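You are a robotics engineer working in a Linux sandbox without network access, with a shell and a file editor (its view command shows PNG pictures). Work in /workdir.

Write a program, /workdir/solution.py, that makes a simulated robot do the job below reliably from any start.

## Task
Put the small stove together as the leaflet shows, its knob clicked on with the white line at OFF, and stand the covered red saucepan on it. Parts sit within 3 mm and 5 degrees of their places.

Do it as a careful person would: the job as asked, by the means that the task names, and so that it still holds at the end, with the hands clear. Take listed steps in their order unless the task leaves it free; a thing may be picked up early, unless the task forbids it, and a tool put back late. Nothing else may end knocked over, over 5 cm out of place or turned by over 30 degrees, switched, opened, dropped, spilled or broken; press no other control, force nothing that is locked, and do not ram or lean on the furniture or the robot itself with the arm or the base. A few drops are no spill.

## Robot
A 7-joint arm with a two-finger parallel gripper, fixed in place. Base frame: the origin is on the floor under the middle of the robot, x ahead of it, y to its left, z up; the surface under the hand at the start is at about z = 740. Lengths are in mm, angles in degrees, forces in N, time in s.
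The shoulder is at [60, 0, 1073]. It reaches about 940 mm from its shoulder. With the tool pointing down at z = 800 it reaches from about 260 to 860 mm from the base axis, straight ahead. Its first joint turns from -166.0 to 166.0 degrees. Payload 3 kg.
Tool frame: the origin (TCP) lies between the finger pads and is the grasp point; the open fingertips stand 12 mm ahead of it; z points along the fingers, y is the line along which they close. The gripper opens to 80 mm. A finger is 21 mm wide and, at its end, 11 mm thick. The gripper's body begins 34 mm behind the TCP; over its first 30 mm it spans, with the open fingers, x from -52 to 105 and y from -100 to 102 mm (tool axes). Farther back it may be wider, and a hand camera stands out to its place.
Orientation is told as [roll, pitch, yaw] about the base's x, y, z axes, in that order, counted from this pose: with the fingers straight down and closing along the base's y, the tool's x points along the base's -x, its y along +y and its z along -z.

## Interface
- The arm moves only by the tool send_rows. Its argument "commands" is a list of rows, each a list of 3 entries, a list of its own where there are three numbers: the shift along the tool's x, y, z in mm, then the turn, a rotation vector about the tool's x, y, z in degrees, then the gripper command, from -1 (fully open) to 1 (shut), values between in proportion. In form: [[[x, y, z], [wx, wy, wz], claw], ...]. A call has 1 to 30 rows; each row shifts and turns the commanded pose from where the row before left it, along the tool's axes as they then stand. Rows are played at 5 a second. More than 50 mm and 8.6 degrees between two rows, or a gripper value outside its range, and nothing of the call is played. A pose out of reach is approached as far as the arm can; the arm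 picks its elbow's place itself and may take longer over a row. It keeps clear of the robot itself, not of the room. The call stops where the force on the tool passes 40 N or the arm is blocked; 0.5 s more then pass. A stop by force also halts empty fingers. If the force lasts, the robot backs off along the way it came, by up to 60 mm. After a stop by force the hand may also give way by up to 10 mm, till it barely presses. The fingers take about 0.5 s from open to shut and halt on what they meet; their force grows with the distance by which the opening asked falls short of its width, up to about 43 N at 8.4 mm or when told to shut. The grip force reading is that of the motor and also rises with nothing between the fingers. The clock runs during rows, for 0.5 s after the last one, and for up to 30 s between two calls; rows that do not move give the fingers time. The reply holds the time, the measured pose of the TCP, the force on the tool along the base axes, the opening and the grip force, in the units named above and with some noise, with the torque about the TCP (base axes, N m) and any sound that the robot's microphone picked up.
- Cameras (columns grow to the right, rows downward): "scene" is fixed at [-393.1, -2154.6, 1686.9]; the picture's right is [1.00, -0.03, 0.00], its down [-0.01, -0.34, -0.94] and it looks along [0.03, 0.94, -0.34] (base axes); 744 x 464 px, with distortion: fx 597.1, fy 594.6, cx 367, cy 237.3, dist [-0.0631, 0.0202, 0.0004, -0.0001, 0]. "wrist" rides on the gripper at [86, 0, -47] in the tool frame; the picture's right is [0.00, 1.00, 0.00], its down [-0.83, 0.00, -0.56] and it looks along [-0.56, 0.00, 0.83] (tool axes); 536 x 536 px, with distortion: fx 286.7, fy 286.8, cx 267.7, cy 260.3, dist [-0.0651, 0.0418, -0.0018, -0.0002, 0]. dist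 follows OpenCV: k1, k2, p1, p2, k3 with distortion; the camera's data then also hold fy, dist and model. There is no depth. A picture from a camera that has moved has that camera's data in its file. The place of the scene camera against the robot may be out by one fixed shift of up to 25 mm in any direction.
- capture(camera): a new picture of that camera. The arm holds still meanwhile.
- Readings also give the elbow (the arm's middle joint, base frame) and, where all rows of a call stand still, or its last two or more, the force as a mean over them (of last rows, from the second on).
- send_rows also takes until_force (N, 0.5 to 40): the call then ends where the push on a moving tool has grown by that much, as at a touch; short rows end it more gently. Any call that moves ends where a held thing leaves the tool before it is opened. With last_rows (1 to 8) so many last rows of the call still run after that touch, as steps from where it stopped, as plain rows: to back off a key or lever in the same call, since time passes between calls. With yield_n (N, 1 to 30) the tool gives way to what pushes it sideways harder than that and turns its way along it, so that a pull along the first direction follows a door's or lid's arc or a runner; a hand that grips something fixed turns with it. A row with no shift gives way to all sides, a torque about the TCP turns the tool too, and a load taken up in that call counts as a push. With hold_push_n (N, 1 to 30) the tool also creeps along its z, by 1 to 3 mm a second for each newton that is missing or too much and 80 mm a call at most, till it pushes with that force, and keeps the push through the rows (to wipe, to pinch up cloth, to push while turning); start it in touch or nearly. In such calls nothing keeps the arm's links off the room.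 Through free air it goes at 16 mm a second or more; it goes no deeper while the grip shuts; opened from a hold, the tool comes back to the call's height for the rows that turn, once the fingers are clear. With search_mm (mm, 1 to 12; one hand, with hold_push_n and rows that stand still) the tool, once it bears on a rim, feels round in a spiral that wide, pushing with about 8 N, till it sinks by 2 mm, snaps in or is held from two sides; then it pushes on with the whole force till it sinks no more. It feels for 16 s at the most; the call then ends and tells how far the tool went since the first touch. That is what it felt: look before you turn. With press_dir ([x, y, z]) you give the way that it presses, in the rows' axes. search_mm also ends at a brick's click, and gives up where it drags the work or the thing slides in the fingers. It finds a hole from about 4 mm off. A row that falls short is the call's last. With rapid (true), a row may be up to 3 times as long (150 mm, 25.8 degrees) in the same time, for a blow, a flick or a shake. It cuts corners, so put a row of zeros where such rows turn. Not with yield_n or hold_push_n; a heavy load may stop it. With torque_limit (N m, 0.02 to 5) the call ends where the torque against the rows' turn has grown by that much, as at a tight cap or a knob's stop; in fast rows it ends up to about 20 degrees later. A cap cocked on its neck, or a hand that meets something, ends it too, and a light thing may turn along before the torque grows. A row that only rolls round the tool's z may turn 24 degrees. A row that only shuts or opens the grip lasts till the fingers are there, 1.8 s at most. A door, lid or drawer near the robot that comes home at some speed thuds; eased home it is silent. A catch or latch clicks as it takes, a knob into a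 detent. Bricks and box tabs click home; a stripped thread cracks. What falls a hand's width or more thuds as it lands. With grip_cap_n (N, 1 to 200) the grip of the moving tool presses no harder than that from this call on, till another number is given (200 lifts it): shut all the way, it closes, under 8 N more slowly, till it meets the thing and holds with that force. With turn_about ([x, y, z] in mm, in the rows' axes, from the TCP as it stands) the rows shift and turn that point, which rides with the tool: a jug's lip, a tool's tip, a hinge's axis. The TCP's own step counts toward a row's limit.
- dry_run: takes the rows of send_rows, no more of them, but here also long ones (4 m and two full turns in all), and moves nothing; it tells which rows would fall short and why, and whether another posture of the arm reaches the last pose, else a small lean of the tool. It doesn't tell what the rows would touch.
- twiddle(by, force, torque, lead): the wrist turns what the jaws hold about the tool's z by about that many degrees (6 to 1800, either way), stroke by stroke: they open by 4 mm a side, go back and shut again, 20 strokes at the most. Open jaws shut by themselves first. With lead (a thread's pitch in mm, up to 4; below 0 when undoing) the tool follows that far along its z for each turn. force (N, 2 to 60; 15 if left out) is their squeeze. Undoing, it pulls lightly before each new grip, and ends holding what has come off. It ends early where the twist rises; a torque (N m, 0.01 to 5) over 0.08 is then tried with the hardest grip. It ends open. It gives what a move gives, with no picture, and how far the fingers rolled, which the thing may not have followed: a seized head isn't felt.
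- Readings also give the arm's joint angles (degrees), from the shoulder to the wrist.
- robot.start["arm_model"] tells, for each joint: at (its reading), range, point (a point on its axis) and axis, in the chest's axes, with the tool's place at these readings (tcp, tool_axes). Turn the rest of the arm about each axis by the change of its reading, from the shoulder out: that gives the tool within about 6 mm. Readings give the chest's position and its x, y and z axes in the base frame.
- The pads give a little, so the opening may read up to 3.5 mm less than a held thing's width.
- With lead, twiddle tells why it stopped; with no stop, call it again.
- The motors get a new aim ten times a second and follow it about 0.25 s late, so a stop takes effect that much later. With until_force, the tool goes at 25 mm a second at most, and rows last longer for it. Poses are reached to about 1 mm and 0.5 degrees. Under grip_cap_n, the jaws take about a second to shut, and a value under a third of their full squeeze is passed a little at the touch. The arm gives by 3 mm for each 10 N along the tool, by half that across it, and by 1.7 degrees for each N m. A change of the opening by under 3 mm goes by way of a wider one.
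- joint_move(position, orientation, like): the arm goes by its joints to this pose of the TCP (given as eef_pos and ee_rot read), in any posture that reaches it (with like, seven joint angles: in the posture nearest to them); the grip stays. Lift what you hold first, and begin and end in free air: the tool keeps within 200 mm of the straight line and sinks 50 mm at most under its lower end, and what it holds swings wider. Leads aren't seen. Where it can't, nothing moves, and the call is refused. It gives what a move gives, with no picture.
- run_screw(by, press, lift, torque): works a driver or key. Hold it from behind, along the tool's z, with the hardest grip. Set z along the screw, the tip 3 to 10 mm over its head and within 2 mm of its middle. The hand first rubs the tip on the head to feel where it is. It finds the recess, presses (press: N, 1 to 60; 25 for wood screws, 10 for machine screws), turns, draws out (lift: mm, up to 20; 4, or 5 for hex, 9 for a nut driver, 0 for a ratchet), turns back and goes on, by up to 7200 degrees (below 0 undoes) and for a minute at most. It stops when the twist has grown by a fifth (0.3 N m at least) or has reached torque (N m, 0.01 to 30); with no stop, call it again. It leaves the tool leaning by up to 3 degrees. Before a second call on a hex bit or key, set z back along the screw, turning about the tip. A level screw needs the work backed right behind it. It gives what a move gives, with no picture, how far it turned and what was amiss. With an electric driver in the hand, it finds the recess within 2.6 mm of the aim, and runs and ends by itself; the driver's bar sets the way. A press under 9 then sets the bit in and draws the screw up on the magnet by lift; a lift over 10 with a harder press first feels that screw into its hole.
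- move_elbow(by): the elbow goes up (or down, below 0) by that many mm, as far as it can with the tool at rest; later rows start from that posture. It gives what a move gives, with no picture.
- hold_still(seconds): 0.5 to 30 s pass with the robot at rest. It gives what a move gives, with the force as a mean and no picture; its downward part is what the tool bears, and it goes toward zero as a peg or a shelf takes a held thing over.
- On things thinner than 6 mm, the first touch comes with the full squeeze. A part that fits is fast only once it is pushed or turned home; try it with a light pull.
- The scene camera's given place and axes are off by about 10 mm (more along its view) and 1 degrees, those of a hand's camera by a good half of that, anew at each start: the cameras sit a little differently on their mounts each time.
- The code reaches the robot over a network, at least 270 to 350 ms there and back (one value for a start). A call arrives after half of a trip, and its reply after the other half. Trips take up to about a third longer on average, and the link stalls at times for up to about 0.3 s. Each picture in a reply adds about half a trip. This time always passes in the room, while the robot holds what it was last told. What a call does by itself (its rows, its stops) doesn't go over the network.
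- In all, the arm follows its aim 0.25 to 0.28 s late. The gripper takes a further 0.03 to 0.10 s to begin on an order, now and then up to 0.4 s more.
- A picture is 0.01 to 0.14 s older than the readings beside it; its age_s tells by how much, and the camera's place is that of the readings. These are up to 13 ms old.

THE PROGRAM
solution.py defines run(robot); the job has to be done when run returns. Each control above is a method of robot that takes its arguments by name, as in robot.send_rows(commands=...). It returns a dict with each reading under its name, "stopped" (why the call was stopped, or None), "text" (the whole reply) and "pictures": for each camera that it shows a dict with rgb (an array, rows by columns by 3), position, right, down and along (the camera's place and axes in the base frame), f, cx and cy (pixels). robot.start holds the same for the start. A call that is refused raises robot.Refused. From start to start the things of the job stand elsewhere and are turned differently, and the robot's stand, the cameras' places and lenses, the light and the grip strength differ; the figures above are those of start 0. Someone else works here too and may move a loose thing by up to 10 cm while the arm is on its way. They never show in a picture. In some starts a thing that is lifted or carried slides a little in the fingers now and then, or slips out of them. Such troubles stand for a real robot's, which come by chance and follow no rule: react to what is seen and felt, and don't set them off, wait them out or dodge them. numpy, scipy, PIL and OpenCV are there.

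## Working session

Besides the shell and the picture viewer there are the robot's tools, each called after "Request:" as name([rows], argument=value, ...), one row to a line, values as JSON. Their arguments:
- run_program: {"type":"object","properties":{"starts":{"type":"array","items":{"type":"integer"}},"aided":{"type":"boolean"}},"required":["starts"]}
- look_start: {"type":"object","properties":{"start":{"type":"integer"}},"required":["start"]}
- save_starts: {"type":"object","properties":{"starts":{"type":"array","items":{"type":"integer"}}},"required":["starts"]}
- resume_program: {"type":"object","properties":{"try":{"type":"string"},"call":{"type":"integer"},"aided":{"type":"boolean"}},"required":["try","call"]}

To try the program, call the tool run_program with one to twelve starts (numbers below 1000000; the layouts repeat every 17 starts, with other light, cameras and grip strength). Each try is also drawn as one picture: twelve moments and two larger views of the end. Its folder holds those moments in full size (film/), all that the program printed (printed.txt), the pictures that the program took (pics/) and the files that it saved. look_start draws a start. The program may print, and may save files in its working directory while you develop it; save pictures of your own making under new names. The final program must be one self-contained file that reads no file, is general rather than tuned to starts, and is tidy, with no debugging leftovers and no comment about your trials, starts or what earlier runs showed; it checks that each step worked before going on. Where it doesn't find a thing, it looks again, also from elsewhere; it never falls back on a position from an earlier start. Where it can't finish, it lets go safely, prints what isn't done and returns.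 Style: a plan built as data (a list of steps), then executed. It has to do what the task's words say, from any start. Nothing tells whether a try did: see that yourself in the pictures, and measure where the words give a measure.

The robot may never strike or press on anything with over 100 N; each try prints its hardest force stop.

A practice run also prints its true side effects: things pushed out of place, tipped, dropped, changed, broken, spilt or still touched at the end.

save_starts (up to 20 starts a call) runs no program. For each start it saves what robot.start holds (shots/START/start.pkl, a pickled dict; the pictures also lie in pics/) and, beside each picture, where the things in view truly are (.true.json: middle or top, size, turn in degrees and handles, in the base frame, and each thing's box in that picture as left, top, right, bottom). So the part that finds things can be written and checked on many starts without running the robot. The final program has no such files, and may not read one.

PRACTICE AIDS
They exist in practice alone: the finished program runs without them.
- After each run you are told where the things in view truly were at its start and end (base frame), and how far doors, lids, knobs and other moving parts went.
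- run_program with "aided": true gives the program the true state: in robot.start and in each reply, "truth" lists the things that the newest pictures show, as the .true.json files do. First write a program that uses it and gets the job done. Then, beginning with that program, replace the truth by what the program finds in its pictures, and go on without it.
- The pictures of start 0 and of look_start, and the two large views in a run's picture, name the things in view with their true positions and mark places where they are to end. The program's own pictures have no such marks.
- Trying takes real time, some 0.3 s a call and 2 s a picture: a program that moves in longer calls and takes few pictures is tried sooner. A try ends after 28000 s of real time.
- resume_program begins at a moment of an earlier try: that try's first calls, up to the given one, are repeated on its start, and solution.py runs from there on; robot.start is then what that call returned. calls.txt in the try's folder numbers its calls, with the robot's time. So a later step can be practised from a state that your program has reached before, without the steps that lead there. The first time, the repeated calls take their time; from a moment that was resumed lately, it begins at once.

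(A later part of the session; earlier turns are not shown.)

Request:
run_program(starts=[30,31,33,34,28,39], aided=true)

```text
start 30: the program ran to its end; ended at 1129 s after 608 calls; force stops 0; side effects: none; picture: runs/037_start30/film.png
truly, at the start (base frame, mm): small steel stove middle [537.0, 8.0, 794.0], turned -90.0 degrees; drip tray middle [452.0, 246.0, 753.0], turned 90.0 degrees; burner base middle [569.0, -430.0, 755.0], turned 30.0 degrees; brass flame ring middle [761.0, -188.0, 750.0], turned -3.0 degrees; burner cap middle [413.0, 479.0, 748.0], turned 158.0 degrees; small pan support middle [661.0, 401.0, 777.0], turned -149.0 degrees; red saucepan middle [452.0, -259.0, 787.0], turned -90.0 degrees; red saucepan lid middle [622.0, -204.0, 764.0], turned 90.0 degrees; stove knob middle [628.0, 181.0, 760.0], turned -84.0 degrees; white work board middle [532.0, 18.0, 743.0], turned -90.0 degrees
truly, at the end (base frame, mm): small steel stove middle [537.0, 8.0, 794.0], turned -90.0 degrees; drip tray middle [562.0, 19.0, 828.0], turned 31.0 degrees; burner base middle [562.0, 18.0, 840.0], turned 78.0 degrees; brass flame ring middle [563.0, 19.0, 859.0], turned 13.0 degrees; small pan support middle [563.0, 18.0, 853.0], turned -180.0 degrees; red saucepan middle [581.0, 71.0, 926.0], turned 70.0 degrees; red saucepan lid middle [563.0, 17.0, 967.0], turned -167.0 degrees; stove knob middle [439.0, -64.0, 837.0], turned -91.0 degrees; white work board middle [532.0, 18.0, 743.0], turned -90.0 degrees
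#106 TROUBLE the arm was stopped: stopped in row 6: the held thing left the tool; the commanded pose is now the measured one
#156 TROUBLE the arm was stopped: stopped in row 8: the held thing left the tool; the commanded pose is now the measured one
#266 TROUBLE the arm was stopped: stopped in row 8: the held thing left the tool; the commanded pose is now the measured one
#321 TROUBLE the arm was stopped: stopped in row 25: the held thing left the tool; the commanded pose is now the measured one
#540 TROUBLE the arm was stopped: stopped in row 8: the held thing left the tool; the commanded pose is now the measured one
The stove is put together and the covered saucepan stands on it.
cpu 167
tray 1.1/0 | base 0.5/0 | ring 1.8/0 | cap 1.8/0 | support 1.5/0/0d | knob 0.5/0/-1d | saucepan 1.5/0/0d | lid 1.8/0

start 31: the program ran to its end; ended at 727 s after 403 calls; force stops 0; side effects: none; picture: runs/037_start31/film.png
truly, at the start (base frame, mm): small steel stove middle [537.0, 58.0, 794.0], turned -90.0 degrees; drip tray middle [452.0, 296.0, 753.0], turned 90.0 degrees; burner base middle [539.0, -401.0, 755.0], turned -71.0 degrees; brass flame ring middle [638.0, -378.0, 750.0], turned 170.0 degrees; burner cap middle [359.0, 436.0, 754.0], turned 151.0 degrees; small pan support middle [689.0, 376.0, 778.0], turned 179.0 degrees; red saucepan middle [452.0, -209.0, 787.0], turned -90.0 degrees; red saucepan lid middle [622.0, -154.0, 764.0], turned 90.0 degrees; stove knob middle [748.0, 74.0, 754.0], turned -21.0 degrees; white work board middle [532.0, 68.0, 743.0], turned -90.0 degrees
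truly, at the end (base frame, mm): small steel stove middle [537.0, 58.0, 794.0], turned -90.0 degrees; drip tray middle [561.0, 67.0, 828.0], turned 29.0 degrees; burner base middle [561.0, 68.0, 840.0], turned -23.0 degrees; brass flame ring middle [562.0, 67.0, 859.0], turned 95.0 degrees; small pan support middle [562.0, 67.0, 853.0], turned 180.0 degrees; red saucepan middle [584.0, 120.0, 926.0], turned 67.0 degrees; red saucepan lid middle [562.0, 68.0, 967.0], turned -165.0 degrees; stove knob middle [439.0, -14.0, 837.0], turned -90.0 degrees; white work board middle [532.0, 68.0, 743.0], turned -90.0 degrees
#75 TROUBLE the arm was stopped: stopped in row 7: the held thing left the tool; the commanded pose is now the measured one
The stove is put together and the covered saucepan stands on it.
cpu 118
tray 1.1/0 | base 0.5/0 | ring 1.1/0 | cap 1.5/0 | support 1.1/0/0d | knob 0.5/0/0d | saucepan 1.4/0/-3d | lid 0.5/0

start 33: the program ran to its end; ended at 692 s after 365 calls; force stops 0; side effects: none; picture: runs/037_start33/film.png
truly, at the start (base frame, mm): small steel stove middle [485.0, 416.0, 794.0], turned -45.0 degrees; drip tray middle [257.0, 525.0, 753.0], turned 135.0 degrees; burner base middle [748.0, 217.0, 761.0], turned -50.0 degrees; brass flame ring middle [816.0, 128.0, 750.0], turned 121.0 degrees; burner cap middle [138.0, 569.0, 754.0], turned 163.0 degrees; small pan support middle [305.0, 787.0, 777.0], turned 93.0 degrees; red saucepan middle [617.0, 108.0, 787.0], turned -45.0 degrees; red saucepan lid middle [694.0, 325.0, 764.0], turned 135.0 degrees; stove knob middle [625.0, 570.0, 754.0], turned -174.0 degrees; white work board middle [474.0, 419.0, 743.0], turned -45.0 degrees
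truly, at the end (base frame, mm): small steel stove middle [485.0, 416.0, 794.0], turned -45.0 degrees; drip tray middle [495.0, 441.0, 828.0], turned 90.0 degrees; burner base middle [496.0, 441.0, 840.0], turned -20.0 degrees; brass flame ring middle [497.0, 440.0, 859.0], turned 45.0 degrees; small pan support middle [496.0, 441.0, 853.0], turned 135.0 degrees; red saucepan middle [471.0, 491.0, 926.0], turned 116.0 degrees; red saucepan lid middle [496.0, 440.0, 967.0], turned -121.0 degrees; stove knob middle [466.0, 295.0, 837.0], turned -45.0 degrees; white work board middle [474.0, 419.0, 743.0], turned -45.0 degrees
The stove is put together and the covered saucepan stands on it.
cpu 133
tray 0.7/0 | base 1.0/0 | ring 1.8/0 | cap 0.8/0 | support 1.0/0/0d | knob 0.5/0/0d | saucepan 1.9/0/1d | lid 0.8/0

start 34: the program ran to its end; ended at 679 s after 381 calls; force stops 0; side effects: none; picture: runs/037_start34/film.png
truly, at the start (base frame, mm): small steel stove middle [492.0, 57.0, 794.0], turned -89.0 degrees; drip tray middle [404.0, 294.0, 753.0], turned 91.0 degrees; burner base middle [577.0, -337.0, 761.0], turned -137.0 degrees; brass flame ring middle [666.0, -15.0, 756.0], turned -180.0 degrees; burner cap middle [314.0, 432.0, 754.0], turned 64.0 degrees; small pan support middle [617.0, 427.0, 778.0], turned 127.0 degrees; red saucepan middle [398.0, -276.0, 787.0], turned -84.0 degrees; red saucepan lid middle [580.0, -154.0, 764.0], turned 91.0 degrees; stove knob middle [662.0, 143.0, 760.0], turned 139.0 degrees; white work board middle [487.0, 67.0, 743.0], turned -89.0 degrees
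truly, at the end (base frame, mm): small steel stove middle [492.0, 57.0, 794.0], turned -89.0 degrees; drip tray middle [516.0, 67.0, 828.0], turned 30.0 degrees; burner base middle [517.0, 67.0, 840.0], turned -91.0 degrees; brass flame ring middle [517.0, 67.0, 859.0], turned -119.0 degrees; small pan support middle [516.0, 68.0, 853.0], turned 91.0 degrees; red saucepan middle [535.0, 121.0, 926.0], turned 71.0 degrees; red saucepan lid middle [517.0, 67.0, 967.0], turned -164.0 degrees; stove knob middle [395.0, -16.0, 837.0], turned -84.0 degrees; white work board middle [487.0, 67.0, 743.0], turned -89.0 degrees
Not in place: knob.
cpu 120
tray 0.5/0 | base 0.8/0 | ring 0.8/0 | cap 0.8/0 | support 0.7/0/0d | knob 0.7/0/5d | saucepan 1.3/0/0d | lid 0.8/0

start 28: the program ran to its end; ended at 648 s after 354 calls; force stops 0; side effects: none; picture: runs/037_start28/film.png
truly, at the start (base frame, mm): small steel stove middle [383.0, 453.0, 794.0], turned -43.0 degrees; drip tray middle [173.0, 555.0, 753.0], turned -47.0 degrees; burner base middle [715.0, 186.0, 759.0], turned -25.0 degrees; brass flame ring middle [752.0, 307.0, 756.0], turned 72.0 degrees; small pan support middle [132.0, 807.0, 778.0], turned 46.0 degrees; red saucepan middle [520.0, 208.0, 787.0], turned -43.0 degrees; red saucepan lid middle [584.0, 349.0, 764.0], turned 133.0 degrees
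truly, at the end (base frame, mm): small steel stove middle [383.0, 453.0, 794.0], turned -43.0 degrees; drip tray middle [391.0, 478.0, 828.0], turned -106.0 degrees; burner base middle [393.0, 477.0, 840.0], turned 22.0 degrees; brass flame ring middle [393.0, 477.0, 859.0], turned 104.0 degrees; small pan support middle [392.0, 478.0, 853.0], turned 47.0 degrees; red saucepan middle [367.0, 529.0, 926.0], turned 117.0 degrees; red saucepan lid middle [393.0, 478.0, 967.0], turned -120.0 degrees; stove knob middle [368.0, 332.0, 837.0], turned -38.0 degrees; white work board middle [372.0, 456.0, 743.0], turned -43.0 degrees
Not in place: knob.
cpu 106
tray 1.4/0 | base 1.0/0 | ring 1.0/0 | cap 1.8/0 | support 0.5/0/0d | knob 0.5/0/5d | saucepan 1.0/0/0d | lid 0.7/0

start 39: the program ran to its end; ended at 741 s after 384 calls; force stops 0; side effects: none; picture: runs/037_start39/film.png
truly, at the start (base frame, mm): small steel stove middle [418.0, 506.0, 794.0], turned -48.0 degrees; drip tray middle [196.0, 627.0, 753.0], turned 132.0 degrees; burner base middle [684.0, 277.0, 761.0], turned 132.0 degrees; brass flame ring middle [765.0, 319.0, 756.0], turned 6.0 degrees; small pan support middle [256.0, 814.0, 778.0], turned 142.0 degrees; red saucepan middle [533.0, 251.0, 787.0], turned -48.0 degrees; red saucepan lid middle [623.0, 405.0, 764.0], turned 132.0 degrees; stove knob middle [445.0, 723.0, 760.0], turned 108.0 degrees; white work board middle [408.0, 510.0, 743.0], turned -48.0 degrees
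truly, at the end (base frame, mm): small steel stove middle [418.0, 506.0, 794.0], turned -48.0 degrees; drip tray middle [429.0, 530.0, 828.0], turned 53.0 degrees; burner base middle [430.0, 531.0, 840.0], turned 158.0 degrees; brass flame ring middle [429.0, 530.0, 859.0], turned 18.0 degrees; small pan support middle [430.0, 531.0, 853.0], turned 132.0 degrees; red saucepan middle [408.0, 584.0, 926.0], turned 113.0 degrees; red saucepan lid middle [428.0, 531.0, 967.0], turned -111.0 degrees; stove knob middle [393.0, 387.0, 837.0], turned -47.0 degrees; white work board middle [408.0, 510.0, 743.0], turned -48.0 degrees
The stove is put together and the covered saucepan stands on it.
cpu 168
tray 0.5/0 | base 1.3/0 | ring 0.5/0 | cap 1.3/0 | support 1.3/0/0d | knob 0.4/0/1d | saucepan 1.4/0/1d | lid 1.9/0
```

```bash
cd /workdir; for r in 037_start34 037_start28; do echo == $r; awk '/STEP knob/{p=1} /STEP saucepan/{p=0} p' runs/$r/log.txt | cut -c1-170; done; grep -H "knob" runs/03[56]*/log.txt runs/037*/log.txt | grep -E "grasp|remeasure" | cut -c1-150
```

```text
== 037_start34
#222 STEP knob 1
#224 grasp knob 15.41 (660.9 143.4 764.1|-2.0 30.0 7.6) 31.6 False
#226   measure knob 1 [s0.72 c0.98 n118] (-0.1 0.1 -0.7|0.0 -0.0 1.0) 0.0
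#228   measure knob 2 [s0.71 c0.98 n290] (0.1 -0.1 -0.0|-0.0 -0.0 -1.0) 0.0
#231   at grasp None (-0.7 -0.4 -0.3|-0.0 0.2 0.0)
#232   measure knob 3 [s0.69 c0.98 n540] (0.1 -0.2 -0.1|0.0 -0.0 2.7) 0.0
#233   gripped 30.8 [0.0 -0.3 0.5] (-0.1 0.0 0.1|-0.1 -0.0 0.0)
#236   held knob [s0.66 c0.98 n172] (0.2 0.1 0.4|-0.4 0.9 0.0)
#237 aside knob (341.4 394.8 746.0|0.0 0.0 -29.2) 0 30
#240   held knob [s0.75 c0.98 n172] (0.3 0.2 0.6|0.1 0.8 -0.1)
#241     settle (0.5 1.0 0.9|-0.2 0.0 -0.2)
#242     settle (0.8 0.2 1.3|-0.2 0.0 -0.2)
#243   down stopped in row 24: [0.3 0.6 -0.4] (0.3 0.0 0.3|-0.2 0.1 0.1)
#250   measure knob 2 [s0.75 c0.98 n292] (-0.0 0.0 -0.1|0.0 -0.0 -0.1) 0.0
#260   remeasure pan support [s0.72 c0.00 n2028] (-0.3 -0.1 0.0|-0.1 0.1 -0.0)
#260   remeasure burner cap [s0.88 c0.00 n156] (-0.2 -0.3 0.2|-0.2 0.1 0.0)
#260   remeasure flame ring [s0.59 c0.00 n395] (-0.2 0.4 -0.3|0.1 0.3 0.0)
#260   remeasure burner base [s0.66 c0.00 n217] (-0.3 -0.1 0.2|-0.1 0.1 0.0)
#260   remeasure drip tray [s0.74 c0.00 n939] (-0.2 -0.4 0.4|0.1 0.2 0.0)
#260 STEP knob 2
#262 grasp knob 1.06 (341.7 394.6 776.5|0.0 0.0 -30.8) 11 True
#264   measure knob 1 [s0.69 c0.96 n130] (-0.3 -0.0 0.7|-0.0 0.0 0.5) 0.0
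#266   measure knob 2 [s0.71 c0.97 n318] (-0.1 -0.1 -0.0|0.0 0.0 -0.9) 0.0
#269   at grasp None (-0.0 -0.2 -0.4|0.0 -0.1 -0.2)
#270   measure knob 3 [s0.69 c0.98 n537] (-0.0 0.2 0.1|-0.0 -0.0 -1.6) 0.0
#271   gripped 9.7 [0.4 0.4 -0.3] (-0.1 0.0 -0.3|0.0 -0.1 0.0)
#274   held knob [s0.66 c1.00 n132] (0.0 -0.7 0.1|-0.9 -0.1 0.5)
#278   held knob [s0.67 c1.00 n129] (0.1 -0.6 -0.0|-0.6 -0.5 0.4)
#281   held knob [s0.66 c1.00 n132] (0.0 -0.5 -0.0|-0.2 -0.5 0.9)
#281   remeasure spindle [s0.67 c0.00 n181] (-0.4 -0.2 0.4|-0.0 -0.0 -0.0)
#283   held knob [s0.67 c1.00 n128] (0.1 -0.5 -0.1|-0.5 -0.2 0.6)
#284   down stopped in row 12: [-0.4 0.3 -0.2] (0.4 0.4 6.6|0.1 0.1 0.1)
#286   held knob [s0.68 c1.00 n131] (-0.3 -0.5 0.4|-0.5 -0.1 0.5)
#287     settle (0.3 0.3 0.0|0.1 0.1 0.1)
#288   down stopped in row 17: [1.0 -1.0 -1.3] (0.1 0.5 -0.6|-0.0 -0.2 -0.1)
#295   measure knob 2 [s0.74 c0.98 n320] (-0.1 -0.3 0.2|0.0 0.2 2.1) 0.0
#295   seated (-0.1 0.2 -0.4|0.0 -0.0 6.0)
#305   remeasure knob [s0.72 c0.00 n326] (0.2 -0.0 0.1|0.0 -0.0 -0.0)
#305   remeasure pan support [s0.72 c0.00 n2034] (-0.0 -0.1 -0.0|0.0 0.0 -0.0)
#305   remeasure burner cap [s0.88 c0.00 n157] (0.0 -0.1 0.0|-0.2 0.0 0.0)
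#305   remeasure flame ring [s0.57 c0.00 n393] (-0.1 -0.0 -0.1|0.1 0.1 0.0)
#305   remeasure burner base [s0.64 c0.00 n217] (-0.0 -0.1 -0.1|0.0 0.0 0.0)
#305   remeasure drip tray [s0.74 c0.00 n942] (0.0 -0.0 0.0|0.0 0.1 0.0)
== 037_start28
#225 STEP knob 1
#227 grasp knob 1.8 (328.8 680.3 776.0|-23.6 9.7 133.8) 11 True
#229   measure knob 1 [s0.69 c0.96 n124] (0.1 -0.0 0.5|0.0 0.0 -0.1) 0.0
#231   measure knob 2 [s0.71 c0.98 n294] (-0.3 0.0 -0.4|0.2 -0.2 -0.3) 0.2
#234     settle (1.2 -0.1 -0.1|0.1 -0.2 -0.0)
#235     settle (0.3 0.1 -0.6|0.1 -0.1 -0.0)
#236   at grasp None (-0.9 0.5 0.7|0.1 -0.1 -0.0)
#237     settle (-0.9 0.5 0.7|0.1 -0.1 -0.0)
#238     settle (0.5 -0.3 -0.1|0.1 -0.2 -0.0)
#239   measure knob 3 [s0.66 c0.98 n492] (0.2 -0.2 0.3|-0.2 0.2 -0.8) 0.0
#240   gripped 10.0 [0.8 0.1 0.3] (-0.0 0.0 0.1|0.0 0.1 -0.0)
#243   held knob [s0.74 c0.92 n109] (-0.2 0.5 -0.5|0.1 -0.4 0.6)
#247   held knob [s0.65 c1.00 n109] (-0.1 0.6 -0.6|0.4 -0.8 0.3)
#250   held knob [s0.76 c1.00 n108] (-0.3 0.4 -0.8|-0.1 -0.5 0.3)
#250   remeasure spindle [s0.82 c0.00 n165] (0.2 0.1 0.2|0.0 0.0 -0.0)
#252   held knob [s0.66 c1.00 n106] (-0.2 0.5 -0.6|0.0 -0.6 0.2)
#253   down stopped in row 9:  [-0.6 0.8 0.5] (0.1 -1.1 7.9|-0.1 0.2 -0.1)
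#255   held knob [s0.69 c1.00 n108] (-0.1 0.6 -0.6|0.3 -0.7 0.4)
#256     settle (0.5 -0.2 -0.9|0.1 0.0 0.3)
#257   down stopped in row 17: [3.3 -0.6 -4.8] (-0.0 0.1 0.2|0.0 0.1 0.2)
#264   measure knob 2 [s0.69 c0.90 n292] (-0.7 0.0 -1.4|-0.0 -0.1 0.8) 0.0
#264   seated (-0.7 0.1 -1.2|-0.0 -0.0 5.0)
#275   unwound [51.9, -19.2, 8.1, 131.8, 3.0, 67.0, -2.6]
#277   remeasure knob [s0.67 c0.00 n327] (0.7 -0.1 0.5|-0.0 -0.2 0.1)
#277   remeasure pan support [s0.64 c0.00 n2035] (0.2 -0.1 0.0|0.1 -0.1 -0.0)
#277   remeasure burner cap [s0.81 c0.00 n155] (0.2 0.5 1.3|0.3 -0.2 0.0)
#277   remeasure flame ring [s0.53 c0.00 n401] (-0.7 -0.2 -0.1|-0.3 0.4 0.0)
#277   remeasure burner base [s0.62 c0.00 n220] (0.1 -0.1 0.2|-0.1 0.2 0.0)
#277   remeasure drip tray [s0.64 c0.00 n960] (0.1 -0.1 0.8|0.4 0.5 0.0)
runs/035_start20/log.txt:#266 grasp knob 16.7 (467.0 699.0 761.6|9.6 6.7 -109.9) 31.6 False
runs/035_start20/log.txt:#308 grasp knob 0.48 (141.4 568.8 776.5|-0.0 -0.0 -165.9) 11 True
runs/035_start20/log.txt:#350   remeasure knob [s0.68 c0.00 n344] (-0.6 0.1 0.5|0.1 -0.1 0.8)
runs/035_start20/log.txt:#431   remeasure knob [s0.66 c0.00 n250] (0.3 -0.2 0.4|-0.2 -0.1 -0.2)
runs/035_start20/log.txt:#475   remeasure knob [s0.67 c0.00 n251] (0.0 -0.1 0.2|0.2 0.0 0.3)
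runs/035_start21/log.txt:#233 grasp knob 7.9 (332.4 693.5 773.6|-4.1 3.2 35.6) 28.8 True
runs/035_start21/log.txt:#276   remeasure knob [s0.70 c0.00 n345] (-0.1 0.2 -0.8|-0.2 0.0 -0.8)
runs/035_start21/log.txt:#351   remeasure knob [s0.72 c0.00 n256] (0.1 0.2 -0.1|-0.2 0.0 -0.5)
runs/035_start22/log.txt:#303 grasp knob 56.62 (436.0 723.1 775.2|-37.3 -13.4 115.3) 31 False
runs/035_start22/log.txt:#341 grasp knob 0.63 (144.4 638.3 776.5|0.0 -0.0 -137.0) 11 True
runs/035_start22/log.txt:#381   remeasure knob [s0.76 c0.00 n339] (0.1 -0.0 -0.1|-0.1 0.1 0.1)
runs/035_start22/log.txt:#456   remeasure knob [s0.76 c0.00 n250] (0.2 -0.1 0.0|-0.1 0.3 -0.1)
runs/035_start23/log.txt:#266 grasp knob 16.3 (729.1 217.1 758.7|1.2 22.3 7.8) 31.6 False
runs/035_start23/log.txt:#307 grasp knob 0.41 (394.0 447.7 776.5|-0.0 -0.0 60.4) 11 True
runs/035_start23/log.txt:#347   remeasure knob [s0.73 c0.00 n312] (-0.1 0.1 0.3|-0.0 -0.0 -0.5)
runs/035_start23/log.txt:#425   remeasure knob [s0.73 c0.00 n239] (0.1 -0.1 0.1|0.0 0.1 -0.0)
runs/036_start29/log.txt:#248 grasp knob 14.43 (376.7 576.2 765.0|-32.6 16.9 121.8) 31.6 False
runs/036_start29/log.txt:#285 grasp knob 1.24 (206.6 541.0 776.7|-9.4 6.9 107.0) 11 True
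runs/036_start29/log.txt:#326   remeasure knob [s0.74 c0.00 n338] (0.1 -0.5 -0.3|-0.2 -0.2 -0.1)
runs/036_start29/log.txt:#402   remeasure knob [s0.74 c0.00 n251] (0.3 0.0 0.1|-0.0 0.2 -0.4)
runs/036_start36/log.txt:#225 grasp knob 15.55 (197.2 523.8 763.5|-36.3 13.4 135.5) 31.6 False
runs/036_start36/log.txt:#261 grasp knob 0.91 (46.0 522.7 776.5|-0.0 0.0 14.0) 11 True
runs/036_start36/log.txt:#300   remeasure knob [s0.66 c0.00 n330] (-0.1 0.1 0.6|-0.3 -0.0 -0.2)
runs/036_start36/log.txt:#373   remeasure knob [s0.69 c0.00 n247] (0.2 -0.1 0.3|-0.1 0.0 -0.2)
runs/036_start42/log.txt:#64 grasp knob 19.19 (451.1 628.0 777.7|-4.6 12.6 45.4) 31 False
runs/036_start42/log.txt:#304 grasp knob 0.93 (237.3 687.7 776.9|0.4 -0.2 41.6) 11 True
runs/036_start42/log.txt:#344   remeasure knob [s0.65 c0.00 n342] (0.0 -0.2 0.5|-0.2 -0.2 -0.4)
runs/036_start42/log.txt:#422   remeasure knob [s0.63 c0.00 n251] (-0.1 -0.1 0.2|-0.1 -0.1 -0.2)
runs/036_start44/log.txt:#273 grasp knob 20.46 (499.3 568.0 778.3|-7.0 18.1 48.0) 31 False
runs/036_start44/log.txt:#309 grasp knob 0.35 (109.3 560.0 776.5|0.0 -0.0 -163.5) 11 True
runs/036_start44/log.txt:#353 grasp knob 0.32 (185.2 584.1 776.3|-0.6 0.3 -162.0) 11 True
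runs/036_start44/log.txt:#393   remeasure knob [s0.73 c0.00 n329] (0.0 0.0 0.1|-0.1 0.1 -0.7)
runs/036_start44/log.txt:#466   remeasure knob [s0.72 c0.00 n242] (0.2 -0.1 0.0|0.1 -0.0 -0.1)
runs/037_start28/log.txt:#227 grasp knob 1.8 (328.8 680.3 776.0|-23.6 9.7 133.8) 11 True
runs/037_start28/log.txt:#277   remeasure knob [s0.67 c0.00 n327] (0.7 -0.1 0.5|-0.0 -0.2 0.1)
runs/037_start28/log.txt:#353   remeasure knob [s0.63 c0.00 n244] (0.2 0.0 0.2|-0.1 -0.0 -0.3)
runs/037_start30/log.txt:#419 grasp knob 15.27 (627.5 180.4 777.7|-25.2 22.5 94.1) 28.8 True
runs/037_start30/log.txt:#455 grasp knob 0.37 (455.6 288.5 777.7|-0.2 -0.4 -0.8) 11 True
runs/037_start30/log.txt:#495   remeasure knob [s0.78 c0.00 n340] (0.4 0.3 0.1|0.1 0.1 -0.3)
runs/037_start30/log.txt:#552   remeasure knob [s0.77 c0.00 n271] (-0.1 -0.2 0.1|0.2 0.1 0.1)
runs/037_start30/log.txt:#607   remeasure knob [s0.76 c0.00 n249] (-0.0 0.1 0.3|0.1 0.1 0.3)
runs/037_start31/log.txt:#286 grasp knob 13.12 (748.7 74.3 771.4|3.8 19.8 -21.5) 28.8 True
runs/037_start31/log.txt:#325   remeasure knob [s0.68 c0.00 n310] (0.2 -0.0 -0.9|-0.2 0.0 -0.6)
runs/037_start31/log.txt:#402   remeasure knob [s0.67 c0.00 n235] (0.3 -0.2 0.1|-0.2 -0.0 -0.4)
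runs/037_start33/log.txt:#65 grasp knob 15.52 (624.1 569.0 756.9|11.6 5.0 -132.9) 31.6 False
runs/037_start33/log.txt:#250 grasp knob 12.65 (393.6 368.9 851.7|-4.0 9.5 45.8) 28.8 True
runs/037_start33/log.txt:#289   remeasure knob [s0.77 c0.00 n333] (0.1 -0.5 -0.9|0.1 0.0 0.1)
runs/037_start33/log.txt:#364   remeasure knob [s0.77 c0.00 n248] (0.0 -0.0 0.0|-0.1 0.1 -0.2)
runs/037_start34/log.txt:#224 grasp knob 15.41 (660.9 143.4 764.1|-2.0 30.0 7.6) 31.6 False
runs/037_start34/log.txt:#262 grasp knob 1.06 (341.7 394.6 776.5|0.0 0.0 -30.8) 11 True
runs/037_start34/log.txt:#305   remeasure knob [s0.72 c0.00 n326] (0.2 -0.0 0.1|0.0 -0.0 -0.0)
runs/037_start34/log.txt:#380   remeasure knob [s0.73 c0.00 n245] (0.2 0.2 0.2|-0.1 0.1 -0.3)
runs/037_start39/log.txt:#64 grasp knob 57.22 (437.4 723.5 774.9|-37.5 -13.8 115.5) 31 False
runs/037_start39/log.txt:#263 grasp knob 0.44 (64.3 683.7 776.5|0.0 -0.0 -135.9) 11 True
runs/037_start39/log.txt:#303   remeasure knob [s0.63 c0.00 n342] (-0.3 -0.1 0.9|-0.0 0.0 0.3)
runs/037_start39/log.txt:#383   remeasure knob [s0.63 c0.00 n250] (-0.1 0.0 0.1|-0.3 -0.2 -0.5)
```

```bash
cd /workdir; grep -E "^#(28[2-9]|290) " runs/037_start34/arm.txt | sed 's/ q\[[^]]*\]//' | cut -c1-330; echo; grep -E "^#(25[1-8]) " runs/037_start28/arm.txt | sed 's/ q\[[^]]*\]//' | cut -c1-330; echo; for f in runs/0{2[0-9],3[0-9]}_*/log.txt; do awk -v f=$(basename $(dirname $f)) '/STEP knob/{p=1} /STEP saucepan/{p=0} p && /aside/{a=1} p && /grasp knob/{a=0} p && !a && /down|press|felt|seated/{print f, $0}' $f; done | sed 's/stopped in row//' | cut -c1-150
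```

```text
#282 8r [394.4, -17.3, 871.9] [-0.1, -0.3, 2.5] F[-0.9, -0.6, 0.1] w9.7 
#284 20r [395.3, -16.9, 860.9] [0.1, 0.0, 2.6] F[-0.4, 0.3, -0.2] w9.7 stopped in row 12: the force on the tool changed by as much as was asked; the commanded pose now lies on the row's line, as far along as the tool got
#285 3r [394.5, -17.7, 871.4] [-0.2, -0.1, 6.5] F[-0.1, -0.1, -0.4] w9.7 
#287 1r [394.7, -16.5, 872.4] [-0.2, -0.1, 6.5] F[0.8, -0.6, -0.1] w9.7 
#288 20r [394.9, -16.3, 853.8] [-0.1, -0.4, 6.5] F[1.0, -1.0, -1.3] w9.7 heard: snap | stopped in row 17: the force on the tool changed by as much as was asked; the commanded pose now lies on the row's line, as far along as the tool got
#289 1r [395.0, -16.5, 855.2] [-0.1, -0.4, 6.5] F[-0.7, 0.9, -0.8] w20.7 
#290 5r [394.3, -16.9, 878.9] [-0.1, -0.4, 6.5] F[-0.6, 0.1, 0.6] w20.7 

#251 8r [368.1, 332.6, 872.3] [-0.1, 19.9, -132.2] F[0.2, -0.7, -0.2] w10.0 
#253 21r [368.8, 331.4, 862.2] [-0.1, 19.8, -132.3] F[-0.6, 0.8, 0.5] w10.0 stopped in row 9: the force on the tool changed by as much as was asked; the commanded pose now lies on the row's line, as far along as the tool got
#254 3r [367.3, 332.3, 873.0] [-0.4, 20.0, -128.5] F[0.3, -0.5, -0.8] w10.0 
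#256 1r [368.2, 331.8, 873.0] [-0.4, 20.0, -128.5] F[-0.4, -0.2, 0.4] w10.0 
#257 21r [368.2, 331.7, 854.2] [-0.2, 19.9, -128.0] F[3.3, -0.6, -4.8] w10.0 heard: snap | stopped in row 17: the force on the tool changed by as much as was asked; the commanded pose now lies on the row's line, as far along as the tool got
#258 1r [367.8, 332.3, 855.2] [-0.3, 19.9, -128.0] F[0.8, 1.1, -0.2] w21.0 

021_start10 #301   down  17: [1.5 0.1 -0.9] (-0.5 0.1 0.8|-0.4 0.1 0.4)
021_start10 #308   seated (-0.2 0.1 1.0|0.0 0.0 1.2)
021_start7 #331   down  18: [-0.5 0.1 -1.7] (-0.1 0.0 0.5|-0.1 0.3 0.1)
021_start7 #338   seated (0.1 0.3 -0.3|-0.0 0.0 0.6)
022_start15 #277   down  16: [0.0 -0.2 -0.2] (-0.0 0.0 0.3|0.2 0.3 -0.3)
022_start15 #284   seated (-0.4 0.1 -0.1|-0.0 -0.0 -1.3)
022_start8 #315   down  18: [-1.1 1.6 -2.1] (-0.6 -0.3 -0.2|-0.1 0.0 0.0)
022_start8 #322   seated (0.2 -0.2 -0.8|-0.0 -0.0 -0.2)
023_start1 #383   down  14: [-0.1 -0.1 1.2] (0.5 -0.1 4.7|0.2 -0.2 0.0)
023_start1 #384   press  [-0.7 -1.0 3.4] (0.6 -0.3 3.5|0.3 -0.5 -0.2)
023_start1 #385   press  [-0.4 -0.3 1.0] (0.3 -0.3 1.7|0.2 -0.3 -0.3)
023_start1 #388   down  12: [-0.8 0.3 0.8] (0.0 -0.6 7.2|-0.0 0.3 0.1)
023_start1 #393   down  17: [0.0 -0.4 -0.2] (-0.1 0.1 1.0|-0.2 0.2 0.1)
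023_start1 #394   press snap [0.3 0.1 1.0] (-0.2 0.1 -0.5|-0.1 -0.1 -3.9)
023_start1 #401   seated (0.1 0.2 -0.0|0.0 0.0 2.2)
023_start1 #472   down  21: [-0.8 -0.8 -2.3] (0.0 0.1 -0.8|0.1 -0.0 0.1)
023_start1 #479   seated (1.1 -0.1 -0.7|-0.0 -0.0 0.1)
023_start9 #285   down  9:  [0.6 -0.1 1.4] (1.3 -0.1 10.9|0.1 -0.3 0.2)
023_start9 #289   down  9:  [1.8 -2.4 2.1] (0.7 0.7 11.9|-0.2 -0.0 -0.1)
023_start9 #293   down  9:  [2.8 -1.4 -0.8] (1.1 0.4 11.7|-0.1 -0.4 0.0)
023_start9 #297   down  6:  [0.6 -0.1 -0.6] (0.0 0.1 13.4|0.2 0.4 0.0)
023_start9 #301   down  9:  [0.8 0.5 -0.8] (2.1 -0.3 10.0|0.1 -0.3 0.2)
023_start9 #318   down  23: [0.5 0.1 -0.3] (-0.2 0.5 1.4|0.0 -0.0 -0.1)
023_start9 #351   down  25: [-0.3 -0.4 1.1] (-0.8 -0.4 0.6|0.1 0.2 -0.0)
023_start9 #396   down  10: [3.0 1.0 0.8] (0.8 -0.2 8.6|0.2 -0.3 0.1)
023_start9 #400   down  9:  [-0.1 0.1 -0.2] (-0.8 -0.5 10.8|0.1 0.3 -0.2)
023_start9 #404   down  12: [0.9 0.0 -0.7] (1.2 0.5 7.3|0.2 -0.2 -0.1)
023_start9 #409   down  11: [1.3 0.1 0.0] (0.2 0.2 8.3|-0.2 -0.1 0.1)
023_start9 #413   down  16: [2.5 0.0 1.1] (1.0 -0.3 2.7|0.2 -0.3 0.3)
023_start9 #414   press  [4.4 0.5 0.0] (0.6 -0.5 -0.1|0.1 -0.1 -8.2)
023_start9 #415   press  [-0.5 -0.1 0.4] (0.9 -0.2 -1.2|-0.1 -0.2 -8.3)
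023_start9 #424   down  23: [-0.4 0.6 0.5] (-0.9 -0.1 -0.4|-0.2 -0.0 -0.1)
023_start9 #457   down  9:  [1.2 -0.5 0.4] (0.1 -0.0 9.0|0.1 -0.4 -0.1)
023_start9 #460   down  10: [1.0 0.1 0.7] (0.2 -0.1 8.9|-0.1 0.2 -0.1)
023_start9 #464   down  11: [3.0 -0.8 -0.3] (0.0 -0.2 9.9|-0.1 -0.2 0.2)
023_start9 #468   down  10: [0.8 0.6 0.6] (0.4 0.4 8.7|0.1 -0.2 0.2)
023_start9 #472   down  11: [0.7 0.1 -0.8] (0.7 0.4 8.6|-0.0 0.2 -0.2)
023_start9 #484   down  18: [-0.5 0.1 1.9] (-0.2 0.6 0.8|-0.0 -0.1 -0.1)
023_start9 #485   press snap [-1.5 0.5 0.8] (-0.3 0.7 -0.1|0.1 -0.5 -0.1)
023_start9 #492   seated (0.1 0.7 -1.2|0.0 0.0 1.5)
026_start3 #307   down  18: [-0.6 0.3 0.1] (0.1 0.1 0.3|0.1 -0.0 -0.0)
026_start3 #314   seated (0.1 0.0 1.0|0.0 0.0 -0.0)
026_start4 #252   down  17: [-2.0 0.3 -0.9] (-0.2 -0.4 -0.1|0.6 -0.2 0.1)
026_start4 #259   seated (-0.3 0.3 -0.7|-0.0 0.0 0.8)
026_start6 #294   down  18: [1.1 0.0 -1.0] (-0.6 -0.1 -0.3|-0.0 0.4 -0.2)
026_start6 #301   seated (-0.3 0.1 -0.9|0.0 0.0 2.3)
027_start11 #247   down  17: [1.3 0.6 -0.7] (0.0 -0.3 -0.1|0.1 -0.2 0.1)
027_start11 #254   seated (-0.4 0.5 0.1|-0.0 -0.0 -0.9)
027_start12 #249   down  24: [-0.1 0.3 0.9] (-0.0 -0.0 -1.0|0.1 -0.0 -0.0)
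027_start12 #290   down  18: [1.8 -0.3 -3.4] (0.2 -0.1 0.3|-0.1 0.0 0.1)
027_start12 #297   seated (-0.3 0.1 0.1|0.0 -0.0 0.5)
027_start3 #300   down  17: [-1.7 -2.5 0.0] (0.2 0.4 -0.1|-0.2 -0.0 -0.3)
027_start3 #307   seated (0.2 -0.0 0.0|0.0 0.0 1.0)
027_start5 #248   down  24: [-0.3 0.7 0.2] (0.4 0.4 1.2|0.2 -0.3 -0.1)
027_start5 #292   down  19: [-0.4 0.2 -2.4] (-0.4 -0.1 -0.2|-0.0 -0.1 -0.1)
027_start5 #299   seated (0.2 0.3 -0.8|-0.0 -0.0 -0.7)
028_start0 #284   down  24: [0.2 0.6 0.1] (0.3 0.5 -0.3|0.0 -0.0 -0.2)
028_start0 #328   down  16: [-0.9 -0.1 1.7] (0.2 0.7 1.1|0.2 0.1 0.1)
028_start0 #329   press snap [0.9 0.1 -0.5] (-0.1 0.3 -0.1|0.2 0.1 0.1)
028_start0 #336   seated (-0.0 0.5 -1.0|-0.0 0.0 -0.2)
028_start13 #617   down  23: [0.7 0.3 -0.4] (0.5 -0.6 0.2|-0.1 0.2 -0.3)
028_start14 #243   down  16: [0.7 -0.6 -3.1] (-0.3 0.3 0.5|0.2 -0.0 0.0)
028_start14 #250   seated (-0.4 0.5 0.9|0.0 0.0 0.5)
028_start16 #243   down  24: [0.3 0.6 0.5] (-0.2 -0.2 -0.6|0.1 -0.1 -0.2)
028_start16 #287   down  18: [2.8 0.9 -1.9] (0.0 -0.2 -0.7|-0.1 0.1 -0.2)
028_start16 #294   seated (0.4 -0.1 -1.3|0.0 -0.0 -0.8)
029_start13 #279   down  24: [-0.5 -0.1 1.3] (0.2 -0.5 0.8|-0.1 0.2 -0.2)
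029_start13 #323   down  17: [0.5 0.7 1.9] (0.1 -0.2 1.1|-0.3 0.1 -0.0)
029_start13 #324   press snap [-0.4 -0.3 -1.6] (0.1 0.0 0.3|-0.3 -0.7 -0.0)
029_start13 #331   seated (0.3 -0.1 -1.0|0.0 0.0 -0.0)
029_start19 #245   down  24: [-0.4 -0.1 -0.4] (0.2 0.5 -0.2|-0.0 -0.0 0.1)
029_start19 #286   down  17: [-0.4 1.0 -1.3] (-0.2 0.6 0.2|0.2 -0.4 0.1)
029_start19 #293   seated (-0.3 0.3 -0.3|-0.0 -0.0 -0.1)
029_start25 #296   down  25: [0.2 -0.1 0.5] (-0.1 0.2 0.2|-0.1 -0.2 -0.1)
029_start25 #327   down  18: [0.4 0.6 -2.2] (0.1 0.3 -0.0|-0.1 0.1 -0.2)
029_start25 #334   seated (0.6 0.1 -1.3|-0.0 0.0 0.7)
029_start27 #279   down  24: [0.0 -0.6 0.5] (1.2 0.1 0.3|-0.0 -0.0 0.3)
029_start27 #361   down  18: [0.8 -0.5 0.1] (-0.0 0.4 0.8|0.1 0.3 0.1)
029_start27 #368   seated (0.1 0.4 1.3|-0.0 -0.0 0.1)
030_start18 #283   down  18: [0.2 1.2 -2.7] (0.4 0.8 -0.2|0.5 -0.3 0.1)
030_start18 #290   seated (0.2 -0.2 -0.3|-0.0 0.1 2.7)
030_start24 #246   down  18: [0.9 0.8 -0.2] (0.1 0.2 0.2|0.2 -0.3 0.2)
030_start24 #253   seated (-0.0 0.1 0.0|0.3 0.2 1.4)
030_start26 #268   down  17: [-3.4 -1.6 -1.1] (0.1 0.5 -0.4|-0.1 -0.5 -0.3)
030_start26 #275   seated (-0.1 0.4 -0.9|-0.4 0.3 -1.7)
030_start32 #253   down  19: [-0.8 -2.3 -2.8] (-0.4 0.3 -0.4|0.1 0.1 -0.0)
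030_start32 #260   seated (-0.4 0.2 -0.4|0.0 -0.0 0.6)
035_start20 #333   down  17: [-1.4 -0.5 -0.9] (-0.1 0.0 0.5|0.0 0.2 -0.1)
035_start20 #340   seated (0.4 0.0 -0.6|-0.0 0.0 -1.9)
035_start21 #259   down  16: [0.6 1.9 -2.2] (-0.6 -0.5 1.3|-0.3 0.2 -0.2)
035_start21 #266   seated (-0.2 0.1 0.4|0.1 -0.0 0.6)
035_start22 #364   down  17: [0.9 2.8 -2.4] (-0.4 0.2 0.4|-0.0 0.4 -0.3)
035_start22 #371   seated (0.1 0.1 -0.2|-0.0 -0.0 -0.0)
035_start23 #330   down  18: [0.0 -0.5 -1.1] (0.1 0.2 -0.7|0.0 -0.2 -0.2)
035_start23 #337   seated (-0.2 0.3 -0.7|0.0 0.0 0.1)
036_start29 #309   down  19: [-0.8 -0.5 -1.0] (-0.3 0.4 -0.1|-0.1 -0.2 -0.0)
036_start29 #316   seated (-0.6 0.6 0.2|-0.0 -0.0 -0.2)
036_start36 #283   down  16: [1.8 -1.5 -2.6] (-0.3 -0.5 -0.4|0.3 0.2 0.1)
036_start36 #290   seated (0.3 -0.2 -1.3|-0.0 0.0 0.8)
036_start42 #327   down  16: [-0.3 1.9 -1.1] (0.8 0.6 0.2|0.2 -0.0 0.1)
036_start42 #334   seated (0.3 -0.1 -0.6|-0.0 -0.0 -0.3)
036_start44 #376   down  18: [-1.4 -0.7 -1.7] (0.2 0.0 0.2|0.1 0.2 0.0)
036_start44 #383   seated (0.3 -0.0 -0.4|0.0 -0.0 -0.1)
037_start28 #253   down  9:  [-0.6 0.8 0.5] (0.1 -1.1 7.9|-0.1 0.2 -0.1)
037_start28 #257   down  17: [3.3 -0.6 -4.8] (-0.0 0.1 0.2|0.0 0.1 0.2)
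037_start28 #264   seated (-0.7 0.1 -1.2|-0.0 -0.0 5.0)
037_start30 #478   down  17: [-0.4 0.6 0.3] (-1.1 0.1 -0.6|0.1 0.0 -0.1)
037_start30 #485   seated (-0.1 -0.0 -0.3|0.0 -0.0 0.3)
037_start31 #308   down  16: [0.2 1.2 -2.5] (0.0 -0.6 0.8|-0.1 0.1 0.0)
037_start31 #315   seated (-0.1 -0.3 0.7|0.0 0.0 0.4)
037_start33 #272   down  17: [0.0 0.1 -0.6] (0.4 -0.1 0.5|0.3 0.1 0.1)
037_start33 #279   seated (0.1 0.4 0.7|0.0 0.0 0.7)
037_start34 #284   down  12: [-0.4 0.3 -0.2] (0.4 0.4 6.6|0.1 0.1 0.1)
037_start34 #288   down  17: [1.0 -1.0 -1.3] (0.1 0.5 -0.6|-0.0 -0.2 -0.1)
037_start34 #295   seated (-0.1 0.2 -0.4|0.0 -0.0 6.0)
037_start39 #286   down  17: [0.2 1.1 -1.2] (-0.0 0.1 0.1|-0.1 0.2 0.2)
037_start39 #293   seated (0.3 0.0 -1.2|-0.0 -0.0 1.8)
```

```bash
cd /workdir; ls; ls runs | tr '\n' ' '; ls dev; cat dev/x6.py; cat dev/logf.py; sed -n 280,292p runs/037_start34/calls.txt | cut -c1-200
```

```text
__pycache__
all_truth.txt
dev
pics
runs
shots
solution.py
src
start0
002_start0 003_start0 004_start0 005_start8 006_start0 007_start0 007_start3 008_start1 008_start11 008_start12 008_start15 008_start2 008_start4 008_start5 008_start6 008_start7 008_start9 009_start13 010_start0 011_start0 012_start0 013_start0 014_start0 015_start0 016_start0 016_start2 017_start0 017_start2 018_start10 018_start2 018_start7 019_start10 019_start14 019_start16 019_start7 020_start7 021_start10 021_start5 021_start7 021_start8 022_start15 022_start5 022_start8 022_start9 023_start0 023_start1 023_start5 023_start9 024_start0 025_start0 026_start3 026_start4 026_start5 026_start6 027_start11 027_start12 027_start3 027_start5 028_start0 028_start13 028_start14 028_start16 029_start13 029_start19 029_start25 029_start27 030_start18 030_start24 030_start26 030_start32 031_start19 032_start19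 033_start19 034_start19 035_start20 035_start21 035_start22 035_start23 036_start29 036_start36 036_start42 036_start44 037_start28 037_start30 037_start31 037_start33 037_start34 037_start39 ba.py
base.py
cl13.pkl
close.py
data.py
e1.py
e2.py
e3.py
e4.py
e5.py
ed.py
full.py
geo.py
k1.py
keep
l.sh
lay0.pkl
lay1.pkl
lay11.pkl
lay12.pkl
lay13.pkl
lay15.pkl
lay2.pkl
lay3.pkl
lay4.pkl
lay5.pkl
lay6.pkl
lay7.pkl
lay9.pkl
lib.py
logf.py
mk.sh
mont.py
p1.py
sect.py
show.sh
sol_029.py
src_030
src_036
src_bak_1453
survey_prog.py
t1.py
t10.py
t11.py
t12.py
t13.py
t14.py
t15.py
t16.py
t17.py
t18.py
t19.py
t2.py
t20.py
t21.py
t22.py
t23.py
t24.py
t25.py
t26.py
t27.py
t28.py
t29.py
t3.py
t30.py
t31.py
t32.py
t33.py
t34.py
t35.py
t36.py
t37.py
t38.py
t39.py
t4.py
t40.py
t41.py
t42.py
t43.py
t5.py
t50.py
t51.py
t52.py
t53.py
t54.py
t55.py
t6.py
t7.py
t8.py
t9.py
tail_dev.py
v.py
x1.py
x2.py
x3.py
x4.py
x5.py
x6.py
TN = {"knob": "stove knob", "burner cap": "burner cap", "flame ring": "brass flame ring", "burner base": "burner base"}
def truth(name):
    t = TRUTH.get(TN[name], {}); return f"{t.get('centre')} tilt {t.get('tilt')}"
def tip_to(job, step, target):
    name = step.part; place = job.places[name]; arm = job.arm; others = job.obstacles(name); shape = SHAPES[name]
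    width, middle = 2 * shape.radius, apply(place, UP * GIRTHS[name]); best = []
    spots = [p for p in job.free_places(name) if p[2, 3] < 760]
    for towards, tilt, lift, facing in product(heading(place) + np.arange(90, 450, 180 if name == 'knob' else 45) if lean(place) < 40 else [bearing(place[:3, 2])], range(-55, 20, 2), (0, 3.5, 7), (0, 180)):
        tool = shift(*middle + UP * lift) @ turn(z=towards) @ turn(y=tilt) @ shift(z=7) @ turn(z=facing) @ DOWN
        pose = inverse(place) @ tool; g = Grasp(pose, -pose[:3, 2], width, min(80, width + 16), 0, firm=False)
        end = tilt + target - lean(place)
        if not -5 < end < (28 if facing else 55): continue
        c = strain(tool) + crowding(tool, g.opening, others)
        if c < 30 and way_room(g, place, others) > 3: best.append((c + (end / 25) ** 2, g, turn(z=towards) @ turn(y=target - lean(place)) @ turn(z=-towards) @ shift(*-place[:3, 3]) @ place))
    for c, g, R in sorted(best, key=lambda b: b[0])[:25]:
        opts = [(strain(g.tool(p)) + crowding(g.tool(p), width + 6, others), p) for p in (resting(shape, s @ R @ shift(z=-GIRTHS[name]), 746) for s in spots)]
        k, goal = min(opts, key=lambda o: o[0])
        if k < 30 and arm.can_follow(g.tool(place, HOVER), g.tool(place)): break
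    else: raise Trouble("cannot tip")
    job.choose_grasp = lambda step: g
    try: job.pick(step)
    finally: del job.choose_grasp
    job.travel(job.over(goal, 60)); job.lower(goal, 20); job.let_go(); log("tipped", name, target)
    job.find_again(step); print(name, "tipped to", target, "seen", round(lean(job.places[name])), truth(name))
def tumble(job, name, *targets):
    step = [s for s in PLAN if s.part == name][0]
    for _ in range(3):
        if job.attempt(job.fetch_out, step): break
    for t in targets:
        for _ in range(3):
            if name not in job.places: job.find_again(step)
            if job.attempt(tip_to, job, step, t): break
    return step
def right(job, step):
    name = step.part
    for k in range(5):
        def once():
            if name not in job.places: job.find_again(step)
            print(name, "seen", job.places[name][:3, 3].round(), round(lean(job.places[name])), "truth", truth(name))
            if tumbled(job.places[name]): job.fetch_out(step); return
            raise StopIteration
        try: job.attempt(once)
        except StopIteration: return
def run(robot):
    job = Job(Counting(robot)); from_log(job, RUN); job.arm.picture()
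    for name, *targets in JOBS:
        try: right(job, tumble(job, name, *targets))
        except Trouble as t: print("failed", name, t); job.withdraw()
    print("cpu", round(time.process_time()))
RUN = "029_start19"
JOBS = [("knob", 78, 128), ("burner base", 62, 135), ("flame ring", 84, 140)]
_lines = []
def log(*words):
    if not words: return
    line = f"#{CALLS[0]} " + " ".join(map(_fmt, words)); _lines.append(line)
    open("log.txt", "w").write("\n".join(_lines) + "\n")
    if words and str(words[0]).startswith("TROUBLE"): print(line[:130])
280 501.3 s send_rows
281 501.6 s capture
282 504.6 s send_rows
283 504.9 s capture
284 508.4 s send_rows
285 509.9 s send_rows
286 510.1 s capture
287 511.5 s send_rows
288 515.8 s send_rows
289 517.2 s send_rows
290 519.0 s send_rows
291 520.9 s send_rows
292 522.1 s send_rows
```

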